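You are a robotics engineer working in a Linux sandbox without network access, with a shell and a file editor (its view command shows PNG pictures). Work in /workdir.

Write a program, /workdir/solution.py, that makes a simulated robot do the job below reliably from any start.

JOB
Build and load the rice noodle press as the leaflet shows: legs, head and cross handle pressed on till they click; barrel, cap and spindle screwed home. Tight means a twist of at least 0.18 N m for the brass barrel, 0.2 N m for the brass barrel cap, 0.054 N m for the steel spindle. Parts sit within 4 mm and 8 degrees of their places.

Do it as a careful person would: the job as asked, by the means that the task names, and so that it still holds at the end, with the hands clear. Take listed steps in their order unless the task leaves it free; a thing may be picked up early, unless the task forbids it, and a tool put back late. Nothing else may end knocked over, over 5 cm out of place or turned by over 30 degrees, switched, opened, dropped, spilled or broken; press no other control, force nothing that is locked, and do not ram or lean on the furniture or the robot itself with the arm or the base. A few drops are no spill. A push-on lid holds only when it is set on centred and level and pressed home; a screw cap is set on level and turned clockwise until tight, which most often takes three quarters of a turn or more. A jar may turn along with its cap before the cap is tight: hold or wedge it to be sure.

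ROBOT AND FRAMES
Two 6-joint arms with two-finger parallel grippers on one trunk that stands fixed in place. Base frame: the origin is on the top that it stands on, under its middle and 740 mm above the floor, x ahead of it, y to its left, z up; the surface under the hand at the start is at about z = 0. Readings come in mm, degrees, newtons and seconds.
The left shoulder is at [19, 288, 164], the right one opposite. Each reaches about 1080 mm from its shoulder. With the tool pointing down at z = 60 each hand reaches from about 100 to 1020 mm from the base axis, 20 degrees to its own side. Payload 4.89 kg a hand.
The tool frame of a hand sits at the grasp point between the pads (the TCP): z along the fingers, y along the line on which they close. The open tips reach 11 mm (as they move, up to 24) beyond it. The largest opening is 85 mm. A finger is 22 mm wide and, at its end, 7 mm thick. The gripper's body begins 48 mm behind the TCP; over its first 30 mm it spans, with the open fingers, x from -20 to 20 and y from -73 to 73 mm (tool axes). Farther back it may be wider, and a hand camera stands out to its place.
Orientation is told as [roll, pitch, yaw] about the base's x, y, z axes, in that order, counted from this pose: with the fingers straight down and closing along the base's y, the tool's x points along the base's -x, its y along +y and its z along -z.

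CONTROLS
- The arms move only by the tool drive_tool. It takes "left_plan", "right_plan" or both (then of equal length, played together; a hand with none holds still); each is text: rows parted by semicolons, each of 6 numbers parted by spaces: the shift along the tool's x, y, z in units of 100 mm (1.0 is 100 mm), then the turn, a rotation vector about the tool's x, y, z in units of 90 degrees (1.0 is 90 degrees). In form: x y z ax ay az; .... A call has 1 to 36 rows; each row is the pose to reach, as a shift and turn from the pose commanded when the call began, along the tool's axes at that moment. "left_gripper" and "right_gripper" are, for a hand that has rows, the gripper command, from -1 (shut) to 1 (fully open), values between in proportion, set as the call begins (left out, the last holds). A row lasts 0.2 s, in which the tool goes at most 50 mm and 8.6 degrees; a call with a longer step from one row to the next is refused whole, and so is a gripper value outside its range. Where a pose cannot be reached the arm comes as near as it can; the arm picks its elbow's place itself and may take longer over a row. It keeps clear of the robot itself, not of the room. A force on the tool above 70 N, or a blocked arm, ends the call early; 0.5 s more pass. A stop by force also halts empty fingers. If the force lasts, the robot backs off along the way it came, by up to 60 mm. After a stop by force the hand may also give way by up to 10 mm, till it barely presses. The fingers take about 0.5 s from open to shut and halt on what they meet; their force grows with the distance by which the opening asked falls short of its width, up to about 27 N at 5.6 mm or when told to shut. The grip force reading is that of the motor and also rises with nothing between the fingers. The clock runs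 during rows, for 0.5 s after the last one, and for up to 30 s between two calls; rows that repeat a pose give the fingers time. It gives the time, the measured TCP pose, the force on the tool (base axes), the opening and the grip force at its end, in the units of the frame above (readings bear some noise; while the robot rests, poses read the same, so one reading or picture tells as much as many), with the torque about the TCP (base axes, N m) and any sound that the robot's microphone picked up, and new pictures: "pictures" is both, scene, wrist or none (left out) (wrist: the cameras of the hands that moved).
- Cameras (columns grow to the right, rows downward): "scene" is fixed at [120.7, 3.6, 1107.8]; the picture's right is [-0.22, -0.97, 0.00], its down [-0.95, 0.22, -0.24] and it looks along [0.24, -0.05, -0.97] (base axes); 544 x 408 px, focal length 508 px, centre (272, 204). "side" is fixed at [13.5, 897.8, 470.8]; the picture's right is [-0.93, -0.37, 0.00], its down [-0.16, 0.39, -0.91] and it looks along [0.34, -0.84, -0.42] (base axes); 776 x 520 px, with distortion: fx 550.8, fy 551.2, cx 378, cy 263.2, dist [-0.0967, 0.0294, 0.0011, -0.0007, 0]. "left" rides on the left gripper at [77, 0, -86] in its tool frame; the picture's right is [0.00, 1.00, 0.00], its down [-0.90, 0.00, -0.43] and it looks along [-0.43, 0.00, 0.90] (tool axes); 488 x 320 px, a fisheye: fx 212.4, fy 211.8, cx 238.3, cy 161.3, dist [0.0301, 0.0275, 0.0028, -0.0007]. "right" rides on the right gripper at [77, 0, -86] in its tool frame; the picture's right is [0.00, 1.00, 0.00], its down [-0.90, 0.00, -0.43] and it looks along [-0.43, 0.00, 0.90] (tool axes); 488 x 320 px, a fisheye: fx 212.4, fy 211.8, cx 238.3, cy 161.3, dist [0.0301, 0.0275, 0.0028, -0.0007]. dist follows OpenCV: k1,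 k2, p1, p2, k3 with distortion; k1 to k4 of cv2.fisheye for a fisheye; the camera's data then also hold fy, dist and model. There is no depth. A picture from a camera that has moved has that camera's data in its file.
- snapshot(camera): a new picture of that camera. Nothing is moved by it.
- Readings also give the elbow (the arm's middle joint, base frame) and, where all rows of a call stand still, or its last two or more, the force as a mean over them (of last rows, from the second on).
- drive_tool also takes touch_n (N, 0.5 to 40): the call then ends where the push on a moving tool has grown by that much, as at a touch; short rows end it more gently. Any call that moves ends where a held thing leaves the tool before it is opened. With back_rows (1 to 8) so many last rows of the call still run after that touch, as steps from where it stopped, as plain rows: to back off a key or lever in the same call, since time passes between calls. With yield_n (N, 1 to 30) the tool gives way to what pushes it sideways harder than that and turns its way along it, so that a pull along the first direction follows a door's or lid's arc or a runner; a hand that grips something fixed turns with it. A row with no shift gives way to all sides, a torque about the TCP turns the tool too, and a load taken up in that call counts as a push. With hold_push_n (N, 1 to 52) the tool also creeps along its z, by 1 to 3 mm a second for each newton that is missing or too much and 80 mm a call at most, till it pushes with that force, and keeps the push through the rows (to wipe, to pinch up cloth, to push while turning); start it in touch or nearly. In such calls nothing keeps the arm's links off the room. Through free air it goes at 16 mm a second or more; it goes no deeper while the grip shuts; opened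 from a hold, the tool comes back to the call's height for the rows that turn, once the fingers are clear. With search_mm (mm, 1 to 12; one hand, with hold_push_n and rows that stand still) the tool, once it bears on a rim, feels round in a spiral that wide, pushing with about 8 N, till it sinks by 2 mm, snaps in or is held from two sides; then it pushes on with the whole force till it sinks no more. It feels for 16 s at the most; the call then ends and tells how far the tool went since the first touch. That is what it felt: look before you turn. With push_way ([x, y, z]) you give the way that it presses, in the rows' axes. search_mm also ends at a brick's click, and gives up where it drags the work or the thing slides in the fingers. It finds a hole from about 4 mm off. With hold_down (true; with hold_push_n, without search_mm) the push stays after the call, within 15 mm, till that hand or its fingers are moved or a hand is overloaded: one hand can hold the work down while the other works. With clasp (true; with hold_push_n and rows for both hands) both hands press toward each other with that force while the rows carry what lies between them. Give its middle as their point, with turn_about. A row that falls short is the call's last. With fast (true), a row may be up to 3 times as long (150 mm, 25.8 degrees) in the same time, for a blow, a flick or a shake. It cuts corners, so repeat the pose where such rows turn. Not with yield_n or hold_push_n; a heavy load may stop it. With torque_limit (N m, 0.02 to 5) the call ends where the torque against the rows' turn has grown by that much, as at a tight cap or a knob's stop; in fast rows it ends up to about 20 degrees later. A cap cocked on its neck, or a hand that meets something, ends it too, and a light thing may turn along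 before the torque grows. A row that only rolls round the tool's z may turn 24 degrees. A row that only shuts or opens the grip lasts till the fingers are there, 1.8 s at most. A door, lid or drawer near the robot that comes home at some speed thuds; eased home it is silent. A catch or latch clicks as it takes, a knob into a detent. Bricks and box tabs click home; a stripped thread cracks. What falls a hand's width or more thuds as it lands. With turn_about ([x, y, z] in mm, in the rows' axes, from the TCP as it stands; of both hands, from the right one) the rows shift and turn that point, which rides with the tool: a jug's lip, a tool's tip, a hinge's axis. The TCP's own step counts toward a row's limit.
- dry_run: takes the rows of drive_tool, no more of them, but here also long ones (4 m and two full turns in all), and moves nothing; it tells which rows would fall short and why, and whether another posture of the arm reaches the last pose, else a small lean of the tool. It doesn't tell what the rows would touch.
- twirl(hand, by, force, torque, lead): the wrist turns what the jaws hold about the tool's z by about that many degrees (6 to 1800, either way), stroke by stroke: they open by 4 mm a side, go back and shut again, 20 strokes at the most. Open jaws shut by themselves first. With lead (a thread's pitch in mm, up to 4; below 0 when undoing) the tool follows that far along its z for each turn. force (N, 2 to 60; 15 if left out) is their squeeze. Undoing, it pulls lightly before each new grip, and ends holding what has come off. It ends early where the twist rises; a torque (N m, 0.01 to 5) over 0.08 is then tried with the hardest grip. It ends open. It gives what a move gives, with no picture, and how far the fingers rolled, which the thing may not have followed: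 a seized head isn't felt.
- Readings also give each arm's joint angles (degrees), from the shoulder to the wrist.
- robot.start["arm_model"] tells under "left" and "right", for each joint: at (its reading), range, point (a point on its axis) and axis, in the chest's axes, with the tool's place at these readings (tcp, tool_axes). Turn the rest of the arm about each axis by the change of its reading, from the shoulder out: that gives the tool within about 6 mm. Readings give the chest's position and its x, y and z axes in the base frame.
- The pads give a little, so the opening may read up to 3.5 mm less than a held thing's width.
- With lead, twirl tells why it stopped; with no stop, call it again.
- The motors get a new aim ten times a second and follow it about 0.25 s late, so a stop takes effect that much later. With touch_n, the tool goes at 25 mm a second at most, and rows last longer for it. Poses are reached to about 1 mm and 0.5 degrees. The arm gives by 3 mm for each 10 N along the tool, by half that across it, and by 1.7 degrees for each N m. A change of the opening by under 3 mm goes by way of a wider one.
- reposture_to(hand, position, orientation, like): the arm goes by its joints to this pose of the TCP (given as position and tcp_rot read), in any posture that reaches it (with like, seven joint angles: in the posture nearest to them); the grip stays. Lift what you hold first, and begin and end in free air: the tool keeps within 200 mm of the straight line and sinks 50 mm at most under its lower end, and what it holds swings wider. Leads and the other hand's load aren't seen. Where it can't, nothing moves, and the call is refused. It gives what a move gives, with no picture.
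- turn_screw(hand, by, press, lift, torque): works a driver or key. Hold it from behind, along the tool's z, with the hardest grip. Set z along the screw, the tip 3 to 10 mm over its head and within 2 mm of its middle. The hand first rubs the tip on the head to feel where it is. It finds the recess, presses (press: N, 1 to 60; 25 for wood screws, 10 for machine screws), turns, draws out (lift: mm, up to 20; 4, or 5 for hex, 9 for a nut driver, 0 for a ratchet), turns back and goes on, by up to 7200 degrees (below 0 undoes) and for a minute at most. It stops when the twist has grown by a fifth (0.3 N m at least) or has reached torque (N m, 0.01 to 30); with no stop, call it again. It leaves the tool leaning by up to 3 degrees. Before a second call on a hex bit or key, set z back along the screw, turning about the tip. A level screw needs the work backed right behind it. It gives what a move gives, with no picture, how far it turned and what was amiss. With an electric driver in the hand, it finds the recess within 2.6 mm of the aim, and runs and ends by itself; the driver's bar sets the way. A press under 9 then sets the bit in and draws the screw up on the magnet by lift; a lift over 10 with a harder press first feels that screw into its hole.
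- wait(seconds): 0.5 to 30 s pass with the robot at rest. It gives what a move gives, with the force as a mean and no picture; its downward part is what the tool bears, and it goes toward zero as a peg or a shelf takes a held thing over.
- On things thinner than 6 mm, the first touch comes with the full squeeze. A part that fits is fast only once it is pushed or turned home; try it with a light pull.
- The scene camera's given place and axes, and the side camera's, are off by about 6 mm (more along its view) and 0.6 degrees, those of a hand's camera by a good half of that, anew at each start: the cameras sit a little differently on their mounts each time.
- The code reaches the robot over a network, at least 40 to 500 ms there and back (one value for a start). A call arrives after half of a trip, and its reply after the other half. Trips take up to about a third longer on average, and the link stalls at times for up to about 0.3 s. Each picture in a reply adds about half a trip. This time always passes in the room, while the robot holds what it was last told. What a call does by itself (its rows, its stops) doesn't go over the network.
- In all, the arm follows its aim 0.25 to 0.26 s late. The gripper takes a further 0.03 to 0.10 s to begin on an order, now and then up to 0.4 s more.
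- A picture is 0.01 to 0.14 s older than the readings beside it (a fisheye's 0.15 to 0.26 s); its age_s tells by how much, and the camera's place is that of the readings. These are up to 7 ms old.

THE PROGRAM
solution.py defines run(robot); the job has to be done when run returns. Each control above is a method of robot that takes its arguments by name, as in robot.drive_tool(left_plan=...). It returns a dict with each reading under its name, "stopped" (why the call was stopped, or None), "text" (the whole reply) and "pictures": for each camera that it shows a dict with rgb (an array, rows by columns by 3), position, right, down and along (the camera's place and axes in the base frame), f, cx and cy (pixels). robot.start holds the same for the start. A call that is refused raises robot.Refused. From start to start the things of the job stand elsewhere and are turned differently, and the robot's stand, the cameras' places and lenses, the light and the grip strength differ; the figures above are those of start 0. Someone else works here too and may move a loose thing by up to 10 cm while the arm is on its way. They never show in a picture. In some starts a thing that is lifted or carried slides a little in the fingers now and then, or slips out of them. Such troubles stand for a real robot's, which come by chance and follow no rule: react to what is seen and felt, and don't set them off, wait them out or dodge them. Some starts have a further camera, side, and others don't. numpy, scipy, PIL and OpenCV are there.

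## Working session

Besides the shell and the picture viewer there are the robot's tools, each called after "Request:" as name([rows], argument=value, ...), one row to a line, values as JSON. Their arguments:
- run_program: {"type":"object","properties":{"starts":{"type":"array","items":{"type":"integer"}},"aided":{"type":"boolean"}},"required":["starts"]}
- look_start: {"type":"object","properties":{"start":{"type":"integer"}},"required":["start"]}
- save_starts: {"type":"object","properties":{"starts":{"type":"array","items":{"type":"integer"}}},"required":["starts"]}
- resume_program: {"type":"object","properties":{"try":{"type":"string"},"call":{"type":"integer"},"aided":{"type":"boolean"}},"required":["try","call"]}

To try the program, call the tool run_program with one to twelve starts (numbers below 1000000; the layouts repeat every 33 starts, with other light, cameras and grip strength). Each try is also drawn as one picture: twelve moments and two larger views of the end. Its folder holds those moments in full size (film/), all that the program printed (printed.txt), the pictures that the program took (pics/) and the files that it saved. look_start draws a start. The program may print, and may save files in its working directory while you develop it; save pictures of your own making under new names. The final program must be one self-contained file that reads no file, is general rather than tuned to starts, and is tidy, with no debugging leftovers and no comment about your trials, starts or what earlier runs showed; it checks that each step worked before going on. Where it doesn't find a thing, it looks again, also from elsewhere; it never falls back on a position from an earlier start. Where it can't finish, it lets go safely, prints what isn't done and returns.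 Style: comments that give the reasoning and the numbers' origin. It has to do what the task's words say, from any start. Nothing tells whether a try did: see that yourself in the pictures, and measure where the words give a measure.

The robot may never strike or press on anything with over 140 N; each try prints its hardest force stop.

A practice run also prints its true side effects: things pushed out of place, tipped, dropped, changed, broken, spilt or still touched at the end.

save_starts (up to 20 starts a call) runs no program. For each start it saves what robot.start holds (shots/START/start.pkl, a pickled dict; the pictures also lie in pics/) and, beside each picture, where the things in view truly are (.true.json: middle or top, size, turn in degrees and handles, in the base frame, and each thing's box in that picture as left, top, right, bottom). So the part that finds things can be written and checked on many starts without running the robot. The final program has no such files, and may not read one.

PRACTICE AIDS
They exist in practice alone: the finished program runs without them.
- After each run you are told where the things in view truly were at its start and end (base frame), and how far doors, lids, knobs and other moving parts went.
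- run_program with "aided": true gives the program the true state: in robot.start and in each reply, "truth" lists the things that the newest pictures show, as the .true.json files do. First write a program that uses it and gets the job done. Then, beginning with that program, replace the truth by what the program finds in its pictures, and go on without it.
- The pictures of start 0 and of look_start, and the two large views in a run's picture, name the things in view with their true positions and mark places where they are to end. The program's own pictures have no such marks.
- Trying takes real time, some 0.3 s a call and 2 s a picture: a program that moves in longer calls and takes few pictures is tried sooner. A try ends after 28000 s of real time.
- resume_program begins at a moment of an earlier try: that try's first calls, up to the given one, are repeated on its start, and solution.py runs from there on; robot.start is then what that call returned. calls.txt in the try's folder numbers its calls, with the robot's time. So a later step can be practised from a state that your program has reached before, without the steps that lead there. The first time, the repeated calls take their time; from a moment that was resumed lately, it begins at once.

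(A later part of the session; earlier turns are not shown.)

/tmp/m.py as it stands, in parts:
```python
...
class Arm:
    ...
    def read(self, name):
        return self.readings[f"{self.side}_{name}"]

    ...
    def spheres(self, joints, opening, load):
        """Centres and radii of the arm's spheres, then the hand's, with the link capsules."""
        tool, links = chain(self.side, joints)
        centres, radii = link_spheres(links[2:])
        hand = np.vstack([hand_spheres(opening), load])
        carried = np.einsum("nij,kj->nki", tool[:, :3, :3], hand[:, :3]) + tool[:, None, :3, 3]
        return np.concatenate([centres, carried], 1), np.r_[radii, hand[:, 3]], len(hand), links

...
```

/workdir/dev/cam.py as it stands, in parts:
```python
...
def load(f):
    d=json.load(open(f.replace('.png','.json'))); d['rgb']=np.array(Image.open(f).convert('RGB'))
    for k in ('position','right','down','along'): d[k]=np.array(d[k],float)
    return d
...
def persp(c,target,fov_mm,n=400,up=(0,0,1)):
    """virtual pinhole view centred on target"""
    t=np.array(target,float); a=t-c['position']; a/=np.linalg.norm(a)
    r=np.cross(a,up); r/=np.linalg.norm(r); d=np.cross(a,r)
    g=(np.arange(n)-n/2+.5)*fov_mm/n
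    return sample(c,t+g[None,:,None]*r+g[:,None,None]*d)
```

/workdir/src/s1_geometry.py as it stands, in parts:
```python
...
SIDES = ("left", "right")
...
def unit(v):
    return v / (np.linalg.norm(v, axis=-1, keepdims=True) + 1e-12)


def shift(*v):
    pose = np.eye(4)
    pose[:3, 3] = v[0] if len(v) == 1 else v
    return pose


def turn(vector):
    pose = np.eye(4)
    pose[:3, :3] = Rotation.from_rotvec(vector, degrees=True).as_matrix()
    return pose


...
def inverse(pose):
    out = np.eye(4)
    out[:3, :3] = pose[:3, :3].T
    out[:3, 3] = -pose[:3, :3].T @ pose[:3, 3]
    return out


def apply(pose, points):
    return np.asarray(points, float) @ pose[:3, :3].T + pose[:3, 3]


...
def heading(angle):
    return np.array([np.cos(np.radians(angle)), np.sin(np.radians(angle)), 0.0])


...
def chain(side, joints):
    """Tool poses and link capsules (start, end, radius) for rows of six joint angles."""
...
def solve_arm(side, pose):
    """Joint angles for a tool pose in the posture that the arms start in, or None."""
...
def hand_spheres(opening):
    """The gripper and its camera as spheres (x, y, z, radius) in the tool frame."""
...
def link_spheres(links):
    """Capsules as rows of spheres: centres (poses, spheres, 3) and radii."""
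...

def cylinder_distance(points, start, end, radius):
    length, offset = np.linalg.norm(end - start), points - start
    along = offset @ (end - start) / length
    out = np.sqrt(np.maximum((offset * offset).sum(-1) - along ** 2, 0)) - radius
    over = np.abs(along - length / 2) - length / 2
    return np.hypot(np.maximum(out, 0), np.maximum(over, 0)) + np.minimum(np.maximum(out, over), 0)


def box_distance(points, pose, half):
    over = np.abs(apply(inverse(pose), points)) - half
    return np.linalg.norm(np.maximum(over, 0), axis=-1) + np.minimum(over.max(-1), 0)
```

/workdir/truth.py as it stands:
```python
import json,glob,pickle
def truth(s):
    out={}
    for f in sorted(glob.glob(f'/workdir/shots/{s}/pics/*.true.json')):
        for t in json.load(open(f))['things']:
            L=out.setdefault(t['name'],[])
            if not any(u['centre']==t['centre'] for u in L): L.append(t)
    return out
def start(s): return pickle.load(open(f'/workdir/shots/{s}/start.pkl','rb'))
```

View /tmp/a.png

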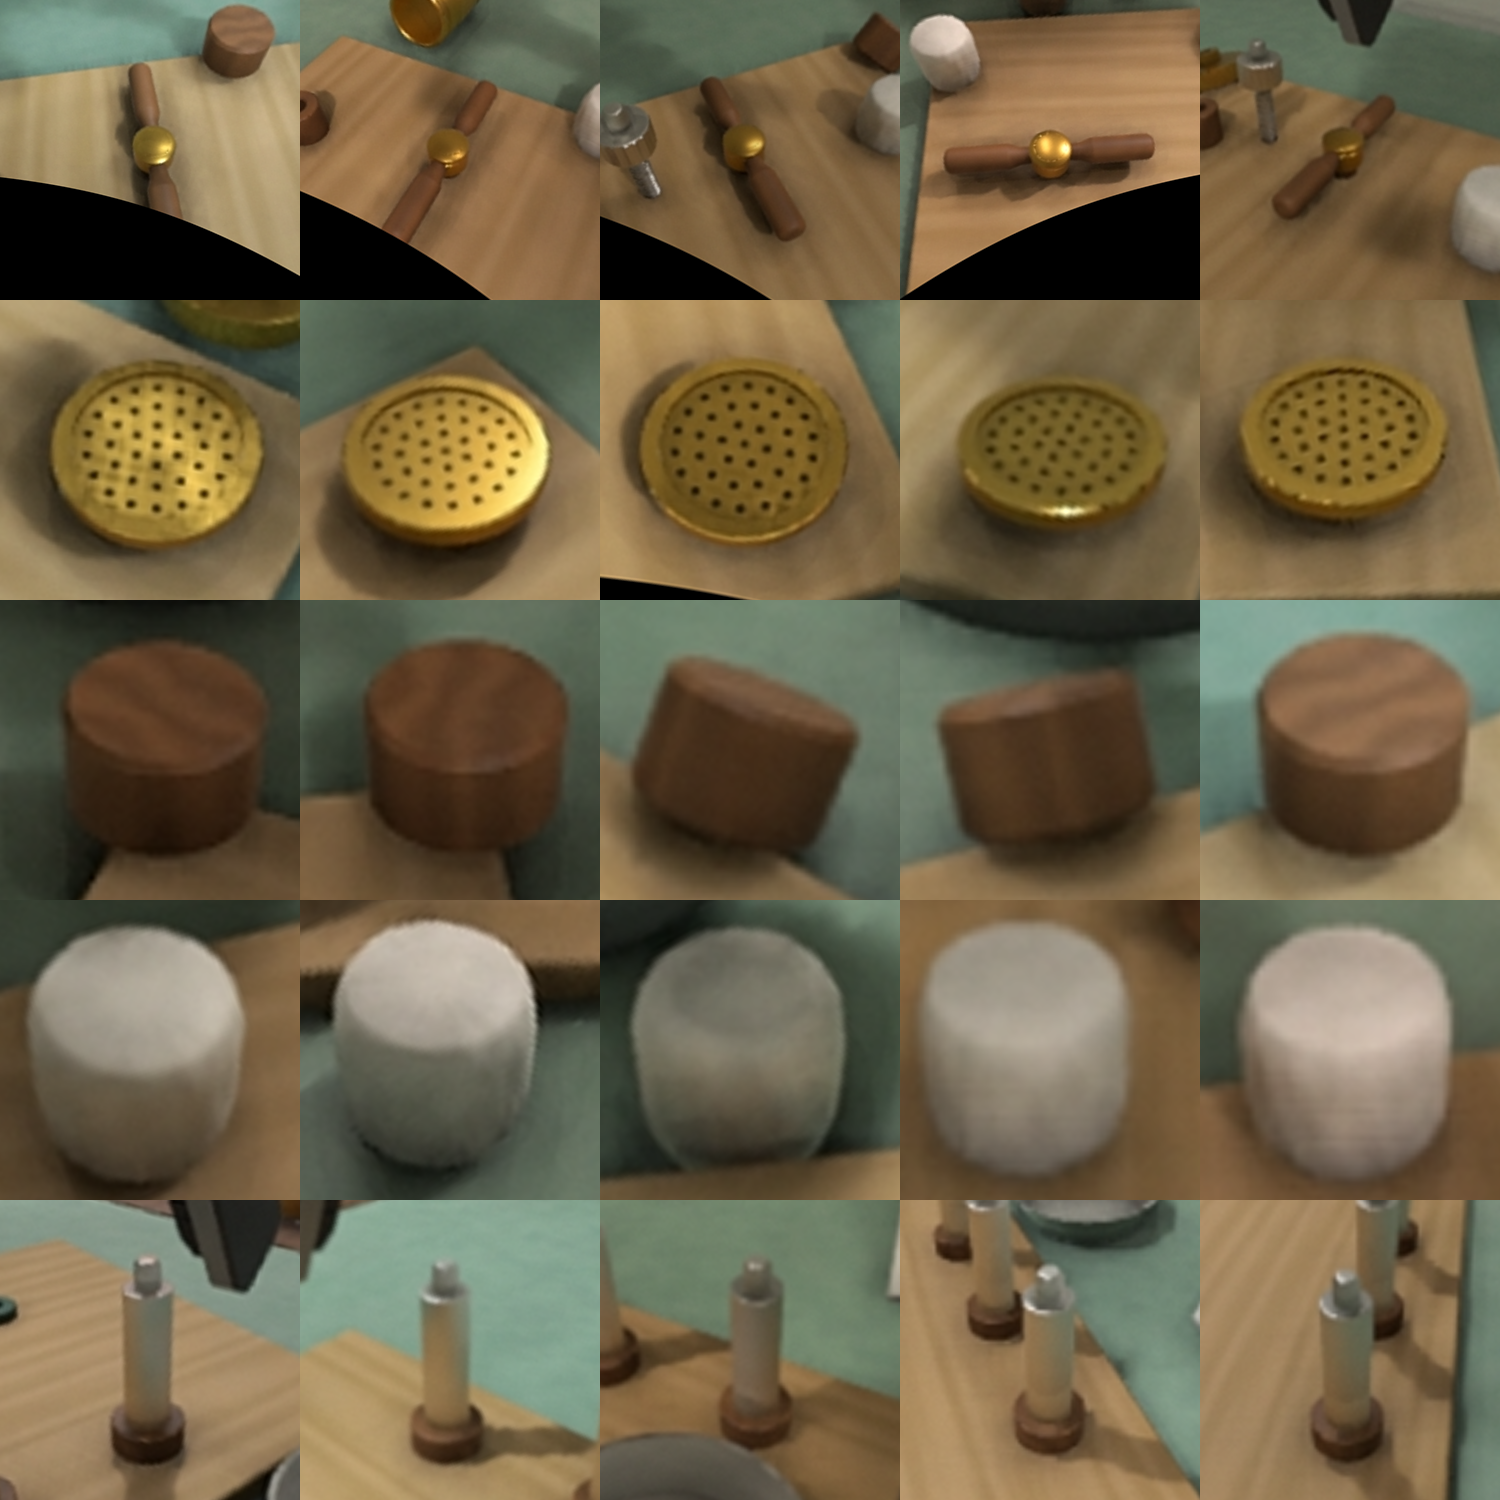

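```bash
cd /workdir; python3 - <<'EOF'
import sys,glob,pickle; sys.path.insert(0,'dev')
from cam import *
from PIL import Image
D=pickle.load(open('runs/011_start41/data.pkl','rb'))
ims=[]
for d in D:
    T={t['name']:t for t in d['truth']}
    if d['tag']=='three-armed press head': ims.append(persp(d['pic'],T[d['tag']]['centre'],190,480))
for d in D:
    T={t['name']:t for t in d['truth']}
    if d['tag']=='calib' and len(ims)<3: ims.append(persp(d['pic'],T['noodle press base']['centre'],220,480,up=(1,0,0)))
def last(run,k): return np.array(Image.open(sorted(glob.glob(f'runs/{run}/pics/*_{k[0]}.png'))[k[1]]).convert('RGB').crop((84,0,404,320)).resize((480,480),Image.BICUBIC))
row2=[last('009_start0',('left',1)),last('015_start0',('left',-2)),last('012_start0',('left',1))]
row3=[last('016_start0',('right',-1)),last('024_start0',('right',-3)),last('024_start0',('right',-2))]
Image.fromarray(np.vstack([np.hstack(ims),np.hstack(row2),np.hstack(row3)])).save('/tmp/a.png')
EOF
```

```text
(no output)
```

View /tmp/a.png

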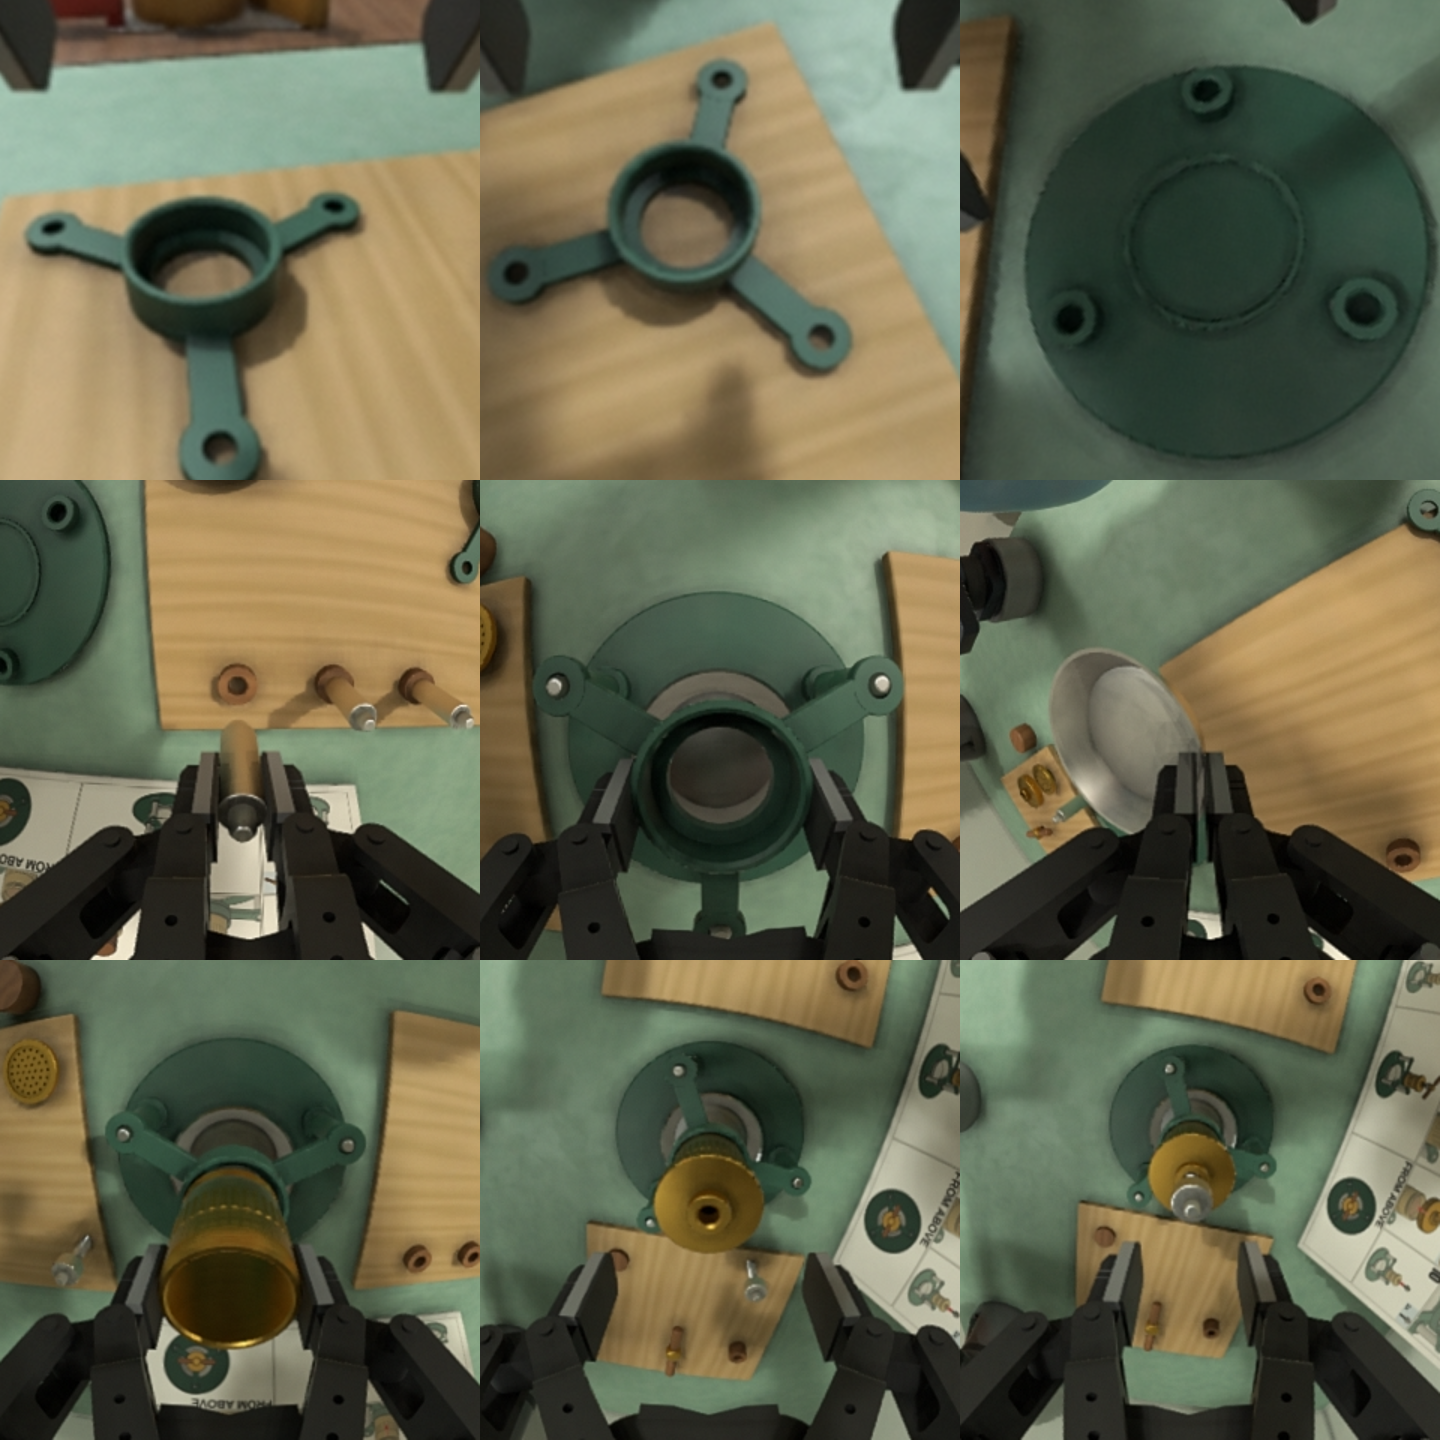

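```bash
cd /workdir; python3 - <<'EOF'
from truth import *
import numpy as np
def loc(b,t):
    a=np.radians(b['yaw']+90); d=np.array(t['centre'][:2])-b['centre'][:2]
    return [d[0]*np.cos(a)+d[1]*np.sin(a),-d[0]*np.sin(a)+d[1]*np.cos(a)]
A={'disc':[],'handle':[],'legs':[]};Y=[];HY=[]
for s in range(40):
    t=truth(s)
    if 'press barrel board' in t:
        b=t['press barrel board'][0]; Y.append((b['yaw']+90,*b['centre'][:2]))
        if 'pierced brass disc' in t: A['disc'].append(loc(b,t['pierced brass disc'][0]))
        if 'cross handle' in t: A['handle'].append(loc(b,t['cross handle'][0])); HY.append(t['cross handle'][0]['yaw']-b['yaw'])
    if 'press frame board' in t and len(t.get('steel leg',[]))==3:
        b=t['press frame board'][0]; Y.append((b['yaw']+90,*b['centre'][:2]))
        A['legs'].append(np.ravel(sorted([loc(b,l) for l in t['steel leg']],key=lambda v:v[1])))
for k,v in A.items(): print(k,np.mean(v,0).round(1),np.std(v,0).round(1))
Y=np.array(Y); 
for m in (Y[:,2]<0,Y[:,2]>0): print(Y[m].min(0),Y[m].max(0))
print(set(HY))
L=np.array([[*truth(s)['noodle press leaflet'][0]['centre'][:2],truth(s)['noodle press leaflet'][0]['yaw']+90] for s in range(40) if 'noodle press leaflet' in truth(s)]); print(L.min(0),L.max(0))
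EOF
```

```text
disc [-90.  90.] [0.4 0.4]
handle [ -5.1 -55. ] [0.3 0.2]
legs [ 90.  -90.1  90.1 -20.   90.1  50. ] [0.5 0.5 0.4 0.6 0.5 0.6]
[  -5.  271. -390.] [   9.  348. -183.]
[ -9. 266. 165.] [  6. 362. 381.]
{0.0}
[ 558. -159.   -9.] [650. 147.   6.]
```

```bash
cd /workdir; cat > src/s2_shapes.py <<'EOF'


# ---------------------------------------------------------------------------------- shapes

class Lathe:
    """A turned body; its profile (radius, height) runs from the foot outward, up and back in."""

    def __init__(self, colour, profile, pose=np.eye(4), bevel=0.5):
        self.colour, self.pose, self.back, self.bevel = colour, pose, inverse(pose), bevel
        corners = np.array(profile, float)
        runs = np.roll(corners, -1, 0) - corners
        normals = unit(runs[:, ::-1] * (1, -1))
        off_axis = corners[:, 0] > 0
        faces = off_axis | np.roll(off_axis, -1)
        self.starts, self.runs, self.normals = corners[faces], runs[faces], normals[faces]
        self.corners, self.after = corners[off_axis], normals[off_axis]
        self.before = np.roll(normals, 1, 0)[off_axis]
        radius = corners[:, 0].max()
        self.low = np.array([-radius, -radius, corners[:, 1].min()])
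        self.high = np.array([radius, radius, corners[:, 1].max()])

    def distance(self, points):
        flat = np.stack([np.hypot(points[:, 0], points[:, 1]), points[:, 2]], -1)
        offset = flat[:, None] - self.starts
        share = np.clip((offset * self.runs).sum(-1) / (self.runs ** 2).sum(-1), 0, 1)
        distance = np.linalg.norm(offset - share[..., None] * self.runs, axis=-1).min(1)
        level = offset[..., 1] / np.where(self.runs[:, 1] == 0, 1e-9, self.runs[:, 1])
        crossed = (level >= 0) & (level < 1) & (offset[..., 0] < level * self.runs[:, 0])
        return np.where(crossed.sum(1) % 2, -distance, distance)

    def first_hit(self, eye, rays):
        """Where each ray eye + t * ray first meets a face, as t."""
        (r0, z0), (dr, dz) = self.starts.T, self.runs.T
        flat = dz == 0
        slope = dr / np.where(flat, 1, dz)
        near, grow = r0 + slope * (eye[2] - z0), slope * rays[:, 2:]
        a = (rays[:, :2] ** 2).sum(1, keepdims=True) - grow ** 2 + 1e-9
        b = rays[:, :2] @ eye[:2, None] - near * grow
        square = b * b - a * (eye[:2] @ eye[:2] - near ** 2)
        first = np.full(a.shape, np.inf)
        for sign in (-1, 1):
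            t = np.where(flat, (z0 - eye[2]) / (rays[:, 2:] + 1e-9),
                         (sign * np.sqrt(np.abs(square)) - b) / a)
            radius = np.hypot(eye[0] + t * rays[:, :1], eye[1] + t * rays[:, 1:2])
            share = np.where(flat, radius - r0, eye[2] + t * rays[:, 2:] - z0) / np.where(flat, dr, dz)
            met = (flat | (square > 0)) & (share >= 0) & (share <= 1) & (t > 0)
            first = np.where(met, np.minimum(first, t), first)
        return first.min(1)

    def edges(self, eye, step):
        """Rows of point, tangent and the normals of the two faces: rims and silhouettes."""
        rows = []
        for (r, z), before, after in zip(self.corners, self.before, self.after):
            out = heading(np.linspace(0, 360, max(8, int(2 * np.pi * r / step)), endpoint=False))
            rows.append([r * out + z * Z, np.cross(Z, out),
                         before[0] * out + before[1] * Z, after[0] * out + after[1] * Z])
        for start, run, normal in zip(self.starts, self.runs, self.normals):
            length = np.hypot(*run)
            facing = normal @ (start - (0, eye[2])) / (normal[0] * np.hypot(*eye[:2]) + 1e-9)
            if abs(facing) < 1 and normal[0] > 0 and length > 1.5 * step:
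                count = int(length / step)
                r, z = (start + (np.arange(count)[:, None] + 0.5) / count * run).T[:, :, None]
                for sign in (-1, 1):
                    angle = np.degrees(np.arctan2(eye[1], eye[0]) + sign * np.arccos(facing))
                    out = heading(np.full(count, angle))
                    face = normal[0] * out + normal[1] * Z
                    rows.append([r * out + z * Z, (run[0] * out + run[1] * Z) / length, face, face])
        return np.concatenate(rows, 1)


class Block:
    def __init__(self, colour, low, high, pose=np.eye(4), bevel=0.5):
        self.colour, self.pose, self.back, self.bevel = colour, pose, inverse(pose), bevel
        self.low, self.high = np.array(low, float), np.array(high, float)

    def distance(self, points):
        return box_distance(points, self.low, self.high)

    def first_hit(self, eye, rays):
        ends = np.array([self.low - eye, self.high - eye])[:, None] / (rays + 1e-9)
        enter, leave = ends.min(0).max(1), ends.max(0).min(1)
        return np.where((enter < leave) & (enter > 0), enter, np.inf)

    def edges(self, eye, step):
        rows, middle, half = [], (self.low + self.high) / 2, (self.high - self.low) / 2
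        for k, one, two in itertools.product(range(3), (-1, 1), (-1, 1)):
            along, first, second = np.roll(np.eye(3), -k, 0)
            count = int(2 * half[k] / step) + 1
            spread = (2 * np.arange(count)[:, None] + 1) / count - 1
            points = middle + half * (spread * along + one * first + two * second)
            rows.append(np.broadcast_arrays(points, one * two * along, one * first, two * second))
        return np.concatenate(rows, 1)


def rod(colour, radius, low, high, pose=np.eye(4), bevel=0.5):
    return Lathe(colour, [(0, low), (radius, low), (radius, high), (0, high)], pose, bevel)


def tube(colour, inner, outer, low, high, pose=np.eye(4), bevel=0.5):
    return Lathe(colour, [(inner, low), (outer, low), (outer, high), (inner, high)], pose, bevel)


# The kit's parts, measured in hand-camera pictures and with the fingers. Each has its origin in
# the middle of its foot and z upward as it stands in the finished press.
LEG_CIRCLE = 72.0
SPOKES = [turn(angle * Z) for angle in (0, 120, 240)]
SOCKETS = [spoke @ shift(LEG_CIRCLE, 0, 0) for spoke in SPOKES]
HOLDERS = [shift(90, y, 0) for y in (-90, -20, 50)]
LEAFLET_SLOPE = 63.0
SHAPES = {
    "base": [Lathe("green", [(0, 0), (94, 0), (94, 10), (37, 10), (37, 12), (34, 12), (34, 10),
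                             (0, 10)])]
    + [tube("green", 5.5, 12, 10, 21, socket) for socket in SOCKETS],
    "leg": [Lathe("steel", [(0, 0), (4.5, 0), (4.5, 10), (8.5, 10), (8.5, 64), (4, 64), (4, 72),
                            (0, 72)])],
    "dish": [Lathe("steel", [(0, 0), (33, 0), (45.5, 18), (43.5, 18), (32, 2), (0, 2)])],
    "head": [Lathe("green", [(21, 0), (30.3, 0), (30.3, 23), (26, 23), (26, 7), (21, 7)])]
    + [tube("green", 5, 12, 3, 10, socket) for socket in SOCKETS]
    + [Block("green", (29, -7, 3), (63, 7, 10), spoke) for spoke in SPOKES],
    "disc": [Lathe("brass", [(0, 0), (25, 0), (25, 6), (21, 6), (21, 4), (0, 4)])],
    "barrel": [tube("brass", 21.5, 25.2, 0, 68)],
    "dough": [rod("dough", 18.2, 0, 34, bevel=4)],
    "piston": [rod("brown", 20.3, 0, 26, bevel=1)],
    "cap": [Lathe("brass", [(26, 0), (30, 0), (30, 13), (11, 13), (11, 22), (5, 22), (5, 9),
                            (26, 9)])],
    "spindle": [Lathe("steel", [(0, 0), (4, 0), (4, 40), (11.4, 40), (11.4, 54), (4, 54), (4, 64),
                                (0, 64)])],
    "handle": [Lathe("brass", [(4.5, 0), (11, 0), (11, 16), (0, 16), (0, 10), (4.5, 10)], bevel=1.5)]
    + [Lathe("brown", [(0, 10), (4.5, 10), (4.5, 17), (6.5, 22), (6.5, 55), (0, 55)],
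             shift(0, 0, 9) @ turn(way * Y), 2) for way in (-90, 90)],
    "left board": [Block("board", (-130, -150, 0), (130, 150, 12))]
    + [tube("brown", 5, 12, 12, 24, holder) for holder in HOLDERS],
    "right board": [Block("board", (-130, -130, 0), (130, 130, 12)),
                    rod("brown", 15, 12, 20, shift(-90, 90, 0)),
                    rod("brown", 4, 12, 19, shift(-5, -55, 0)),
                    tube("brown", 5, 12, 12, 34, shift(95, -55, 0))],
    "leaflet": [Block("paper", (0, -210, -2), (297, 210, 0), turn(-LEAFLET_SLOPE * Y), 0)],
}


class Thing:
    """A part of the kit, a board or the leaflet, at the pose where it was last seen."""

    def __init__(self, kind, pose):
        self.kind, self.pose, self.solids = kind, pose, SHAPES[kind]
        corners = np.vstack([apply(s.pose, list(itertools.product(*zip(s.low, s.high))))
                             for s in self.solids])
        self.low, self.high = corners.min(0), corners.max(0)
        self.radius = np.linalg.norm(self.high - self.low) / 2
        self.score = 0.0

    @property
    def centre(self):
        round_part = self.kind not in ("leaflet", "left board", "right board")
        return apply(self.pose, (self.low + self.high) / 2 * (Z if round_part else 1))

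    def distance(self, points, exact_within=30.0):
        """Signed distance from the surface; farther out, that from the bounding box."""
        local = apply(inverse(self.pose), points)
        distance = box_distance(local, self.low, self.high)
        near = distance < exact_within
        if near.any():
            distance[near] = np.min([s.distance(apply(s.back, local[near])) for s in self.solids], 0)
        return distance

    def first_hit(self, eye, rays):
        first = np.full(len(rays), np.inf)
        for solid in self.solids:
            back = solid.back @ inverse(self.pose)
            start, turned = apply(back, eye), rays @ back[:3, :3].T
            middle = (solid.low + solid.high) / 2 - start
            near = np.linalg.norm(np.cross(unit(turned), middle), axis=1) \
                < np.linalg.norm(solid.high - solid.low) / 2
            if near.any():
                first[near] = np.minimum(first[near], solid.first_hit(start, turned[near]))
        return first

    def outline(self, eye, step):
        """The edges seen from the eye: points, outward directions square to the line of sight,
        tangents, whether each borders on the background, and the colour class inside."""
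        rows, bevels, colours = [], [], []
        for solid in self.solids:
            pose = self.pose @ solid.pose
            edges = solid.edges(apply(inverse(pose), eye), step) @ pose[:3, :3].T
            edges[0] += pose[:3, 3]
            rows.append(edges)
            bevels += [solid.bevel] * edges.shape[1]
            colours += [CLASSES.index(solid.colour)] * edges.shape[1]
        points, tangents, first, second = np.concatenate(rows, 1)
        sight = unit(eye - points)
        facing = np.array([dot(first, sight), dot(second, sight)])
        between = unit(first + second)
        out = np.cross(sight, tangents)
        across = np.linalg.norm(out, axis=1) > 0.2
        out = unit(out) * np.where(dot(out, between) < 0, -1, 1)[:, None]
        convex = dot(np.cross(first, second), tangents) > -1e-6
        contour = convex & (facing.min(0) < 1e-3)
        # An edge is rounded off; what shows of it is its silhouette, or the middle of the bend.
        rounded = np.where(contour[:, None], out, between) \
            - (first + second) / (1 + dot(first, second))[:, None]
        probes = points + 0.4 * between + 0.6 * sight
        points = points + (np.array(bevels) * convex)[:, None] * rounded
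        keep = across & (facing.max(0) > -1e-3) & (contour | (dot(first, second) < 0.9))
        keep[keep] = self.first_hit(eye, probes[keep] - eye) > 1
        border = contour[keep] & np.isinf(self.first_hit(eye, (probes + 2 * out)[keep] - eye))
        return points[keep], out[keep], tangents[keep], border, np.array(colours)[keep]
EOF
python3 - <<'EOF'
s=open('/workdir/src/s1_geometry.py').read()
s=s.replace("""    return np.array([np.cos(np.radians(angle)), np.sin(np.radians(angle)), 0.0])
""","""    angle = np.radians(angle)
    return np.stack([np.cos(angle), np.sin(angle), 0 * angle], -1)
""")
s=s.replace("""def shift(*v):""","""def dot(a, b):
    return (a * b).sum(-1)


def shift(*v):""")
a=s.index("def cylinder_distance")
s=s[:a]+'''def box_distance(points, low, high):
    over = np.maximum(low - points, points - high)
    return np.linalg.norm(np.maximum(over, 0), axis=-1) + np.minimum(over.max(-1), 0)
'''
open('/workdir/src/s1_geometry.py','w').write(s)
EOF
cat > src/s3_vision.py <<'EOF'


# ---------------------------------------------------------------------------------- seeing

# Colour classes: mean and spread of log(R/G), log(B/G) and log(G), each less the table's value.
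COLOURS = {
    "table": ((0.00, -0.01, -0.10), (0.035, 0.035, 0.35)),
    "board": ((0.37, -0.22, 0.00), (0.05, 0.05, 0.35)),
    "green": ((-0.16, -0.02, -0.55), (0.07, 0.05, 0.30)),
    "brass": ((0.42, -0.70, -0.20), (0.14, 0.22, 0.50)),
    "brown": ((0.49, -0.20, -0.55), (0.05, 0.07, 0.35)),
    "steel": ((0.19, 0.04, -0.10), (0.07, 0.08, 0.45)),
    "dough": ((0.19, 0.04, 0.30), (0.05, 0.06, 0.35)),
    "paper": ((0.19, 0.04, 0.40), (0.05, 0.06, 0.30)),
}
CLASSES = list(COLOURS)
PIXEL = 1 / 212.0  # the angle that a pixel of a hand camera spans


class Camera:
    """What is learnt about a hand camera: the error of its mount and the table's colour in it."""

    def __init__(self):
        self.error = np.eye(4)
        self.table = None


class View:
    """One picture of a hand camera, with the robot's own shape as it stood."""

    def __init__(self, picture, camera, spheres):
        self.camera, self.spheres, self.picture = camera, spheres, picture
        self.given = shift(picture["position"])
        axes = np.array([picture[name] for name in ("right", "down", "along")], float).T
        self.given[:3, :3] = Rotation.from_matrix(axes).as_matrix()
        self.rgb = np.asarray(picture["rgb"], np.float32) + 6
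        self.chances = None

    @property
    def pose(self):
        return self.given @ self.camera.error

    @property
    def eye(self):
        return self.pose[:3, 3]

    def project(self, points):
        """Pixel columns and rows, and whether they lie within the lens's image circle."""
        x, y, z = np.moveaxis(apply(inverse(self.pose), points), -1, 0)
        lens, aside = self.picture, np.hypot(x, y) + 1e-9
        angle = np.arctan2(aside, z)
        bent = angle * np.polyval([*lens["dist"][::-1], 1], angle ** 2) / aside
        column, row = lens["cx"] + lens["f"] * bent * x, lens["cy"] + lens["fy"] * bent * y
        height, width = self.rgb.shape[:2]
        inside = (angle < 1.02) & (abs(2 * column - width) < width - 6) \
            & (abs(2 * row - height) < height - 6)
        return column.astype(np.float32), row.astype(np.float32), inside

    def sample(self, image, points):
        column, row, inside = self.project(points)
        shape = (-1, column.shape[-1])
        values = cv2.remap(image, column.reshape(shape), row.reshape(shape), cv2.INTER_LINEAR,
                           borderMode=cv2.BORDER_REPLICATE)
        return values.reshape(column.shape + image.shape[2:]), inside

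    def unhidden(self, points, things=()):
        """Which points neither the robot nor one of the things hides."""
        rays, centres = points - self.eye, self.spheres[:, :3] - self.eye
        length = np.linalg.norm(rays, axis=1, keepdims=True)
        along = np.clip(rays / length @ centres.T, 0, length)
        miss = dot(centres, centres) + along * (along - 2 * rays / length @ centres.T)
        free = (miss > self.spheres[:, 3] ** 2).all(1)
        for thing in things:
            if free.any():
                free[free] = thing.first_hit(self.eye, rays[free]) > 1 - 1.5 / length[free, 0]
        return free

    def log_colours(self):
        red, green, blue = np.log(cv2.GaussianBlur(self.rgb, (0, 0), 0.7)).transpose(2, 0, 1)
        return np.dstack([red - green, blue - green, green])

    def bench_colours(self):
        x, y = np.meshgrid(np.arange(100, 700, 8.0), np.arange(-520, 460, 8.0))
        points = np.dstack([x, y, 0 * x])
        colours, inside = self.sample(self.log_colours(), points)
        return colours[inside][self.unhidden(points[inside])]

    def classes(self):
        """For each pixel, the chance of each colour class."""
        if self.chances is None:
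            bench, table = self.bench_colours(), self.camera.table.copy()
            same = bench[np.abs(bench - table)[:, :2].max(1) < 0.04]
            if len(same) > 100:
                table[2] = np.median(same[:, 2])
            colours = (self.log_colours() - table).astype(np.float32)
            odds = [(1 + (((colours - mean) / spread) ** 2).sum(-1) / 8) ** -5.5 / np.prod(spread)
                    for mean, spread in np.array(list(COLOURS.values()), np.float32)]
            self.chances = np.array(odds) / (np.sum(odds, 0) + 1)
        return self.chances


def learn_table_colour(views):
    """The table is the largest even patch among the greener half of what lies on the bench."""
    colours = np.vstack([view.bench_colours() for view in views])
    greener = colours[colours[:, 0] < np.percentile(colours[:, 0], 50)][::7]
    alike = np.abs(greener[:, None, :2] - greener[::20, :2]).max(-1) < 0.025
    views[0].camera.table = np.median(greener[alike[:, alike.sum(0).argmax()]], 0)


class Scan:
    """The picture's edges on short lines across a thing's outline, out to reach pixels."""

    def __init__(self, thing, view, others, reach, spacing=2.5):
        scale = np.linalg.norm(thing.centre - view.eye) * PIXEL
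        points, out, tangents, border, colours = thing.outline(view.eye, spacing * scale)
        keep = view.project(points)[2]
        keep[keep] = view.unhidden(points[keep], others)
        self.points, self.out, self.border = points[keep], out[keep], border[keep]
        self.view, self.count = view, keep.sum()
        if not self.count:
            return
        self.scale = np.linalg.norm(self.points - view.eye, axis=1) * PIXEL
        self.offsets = np.arange(-reach, reach + 0.1, 0.5)
        line = self.points[:, None] + (self.scale[:, None] * self.out)[:, None] * self.offsets[:, None]
        aside = (self.scale[:, None] * tangents[keep])[:, None]
        rgb, inside = view.sample(view.rgb, np.array([line - aside, line, line + aside]))
        rgb = rgb.mean(0)
        change = ndimage.gaussian_filter1d(rgb, 1.2, 1, 1) / ndimage.gaussian_filter1d(rgb, 8, 1)
        light = change.mean(-1)
        # A change of hue counts threefold, as a shadow's edge has none.
        self.edge = 2 * np.sqrt(light ** 2 + 9 * ((change - light[..., None]) ** 2).sum(-1))
        self.edge *= inside.all(0)
        column, row, _ = view.project(line)
        chances = view.classes()
        self.own = chances[colours[keep][:, None], np.clip(np.rint(row).astype(int), 0, chances.shape[1] - 1),
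                           np.clip(np.rint(column).astype(int), 0, chances.shape[2] - 1)]
EOF
cat > dev/ds.py <<'EOF'
import sys,glob,pickle,time,os
src=''.join(open(f).read() for f in sorted(glob.glob('/workdir/src/s[123]*.py')))
exec(compile(src,'mod','exec'))
from PIL import Image
NAME={'noodle press base':'base','noodle dish':'dish','pierced brass disc':'disc','rice dough roll':'dough','wooden piston':'piston','steel leg':'leg','three-armed press head':'head','brass barrel':'barrel','brass barrel cap':'cap','steel spindle':'spindle','cross handle':'handle','noodle press leaflet':'leaflet','press barrel board':'right board','press frame board':'left board'}
def true_thing(t):
    k=NAME[t['name']]; c=np.array(t['centre']); P=shift(c[0],c[1],t['foot_top_z'][0])@turn((t['yaw']+90)*Z)
    if k=='head': P=P@shift(-18,0,0)
    if k=='leaflet': P=P@shift(-97,0,0)
    if k=='handle': P=P@turn(90*Z)
    th=Thing(k,P); th.truth=t; return th
def hand_mask(tool,op):
    h=hand_spheres(op); h=h[h[:,0]<50]; return np.c_[apply(tool,h[:,:3]),h[:,3]+1.5]
def dataset(f):
    D=pickle.load(open(f,'rb')); cams={s:Camera() for s in SIDES}; views=[]; T={}
    for d in D:
        sp=hand_mask(d['tool'],d['opening']); q=solve_arm(d['side'],d['tool'])
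        if q is not None:
            c,r=link_spheres(chain(d['side'],q)[1][:6]); sp=np.vstack([sp,np.c_[c[0],r]])
        v=View(d['pic'],cams[d['side']],sp); v.side=d['side']; v.tag=d['tag']; v.tool=d['tool']; v.truth=d.get('truth'); views.append(v)
        for t in d.get('truth') or []:
            if t['name'] in NAME:
                key=t['name']+(str(round(t['centre'][1]/30)) if t['name']=='steel leg' else '')
                T[key]=t
    for s in SIDES: learn_table_colour([v for v in views if v.side==s and v.tag=='survey'])
    return views,cams,[true_thing(t) for t in T.values()]
def crop(view,thing,others=(),n=300,size=None,draw=True,more=()):
    c=thing.centre; a=unit(c-view.eye); r=unit(np.cross(a,Z if abs(a[2])<.97 else X)); d=np.cross(a,r); size=size or 2.1*thing.radius
    g=(np.arange(n)-n/2+.5)*size/n
    u,v,_=view.project(c+g[None,:,None]*r+g[:,None,None]*d)
    im=np.clip(cv2.remap(view.rgb,u,v,cv2.INTER_CUBIC)-6,0,255).astype(np.uint8).copy()
    if draw:
      for th in (thing,*more):
        p,out,t,b,_=th.outline(view.eye,size/n*5); k=view.unhidden(p,others); p,b=p[k],b[k]
        q=view.eye+(p-view.eye)*((c-view.eye)@a/((p-view.eye)@a))[:,None]-c
        for x,y,bb in zip(q@r/size*n+n/2-.5,q@d/size*n+n/2-.5,b):
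            if 0<=x<n-1 and 0<=y<n-1: im[int(round(y)),int(round(x))]=(255,0,0) if bb else (0,255,255)
    return im
def sheet(ims,cols,path):
    while len(ims)%cols: ims=ims+[np.zeros_like(ims[0])]
    Image.fromarray(np.vstack([np.hstack(ims[i:i+cols]) for i in range(0,len(ims),cols)])).save(path)
FILES=sorted(glob.glob('/workdir/runs/011_*/data.pkl'))
EOF
cat > /tmp/t.py <<'EOF'
exec(open('/workdir/dev/ds.py').read())
views,cams,things=dataset(FILES[2]); print([c.table for c in cams.values()])
ims=[]
for th in things:
    if th.truth['tilt']>3: continue
    vs=[v for v in views if v.project(th.centre[None])[2][0] and unit(th.centre-v.eye)@v.pose[:3,2]>.8]
    v=min(vs,key=lambda v:np.linalg.norm(v.eye-th.centre)); t0=time.time(); s=Scan(th,v,[o for o in things if o is not th],6); print(th.kind,s.count,round(time.time()-t0,3))
    ims.append(crop(v,th,[o for o in things if o is not th]))
sheet(ims,4,'/tmp/a.png')
EOF
python3 /tmp/t.py
```

```text
[array([-0.21104792, -0.13395151,  4.9443436 ], dtype=float32), array([-0.1768876 , -0.16013305,  4.8039227 ], dtype=float32)]
base 709 0.129
dish 314 0.126
disc 27 0.127
dough 94 0.125
piston 96 0.119
leg 90 0.115
leg 82 0.122
leg 95 0.106
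head 585 0.044
cap 227 0.123
spindle 120 0.105
handle 107 0.111
left board 405 0.036
right board 341 0.024
leaflet 169 0.144
```

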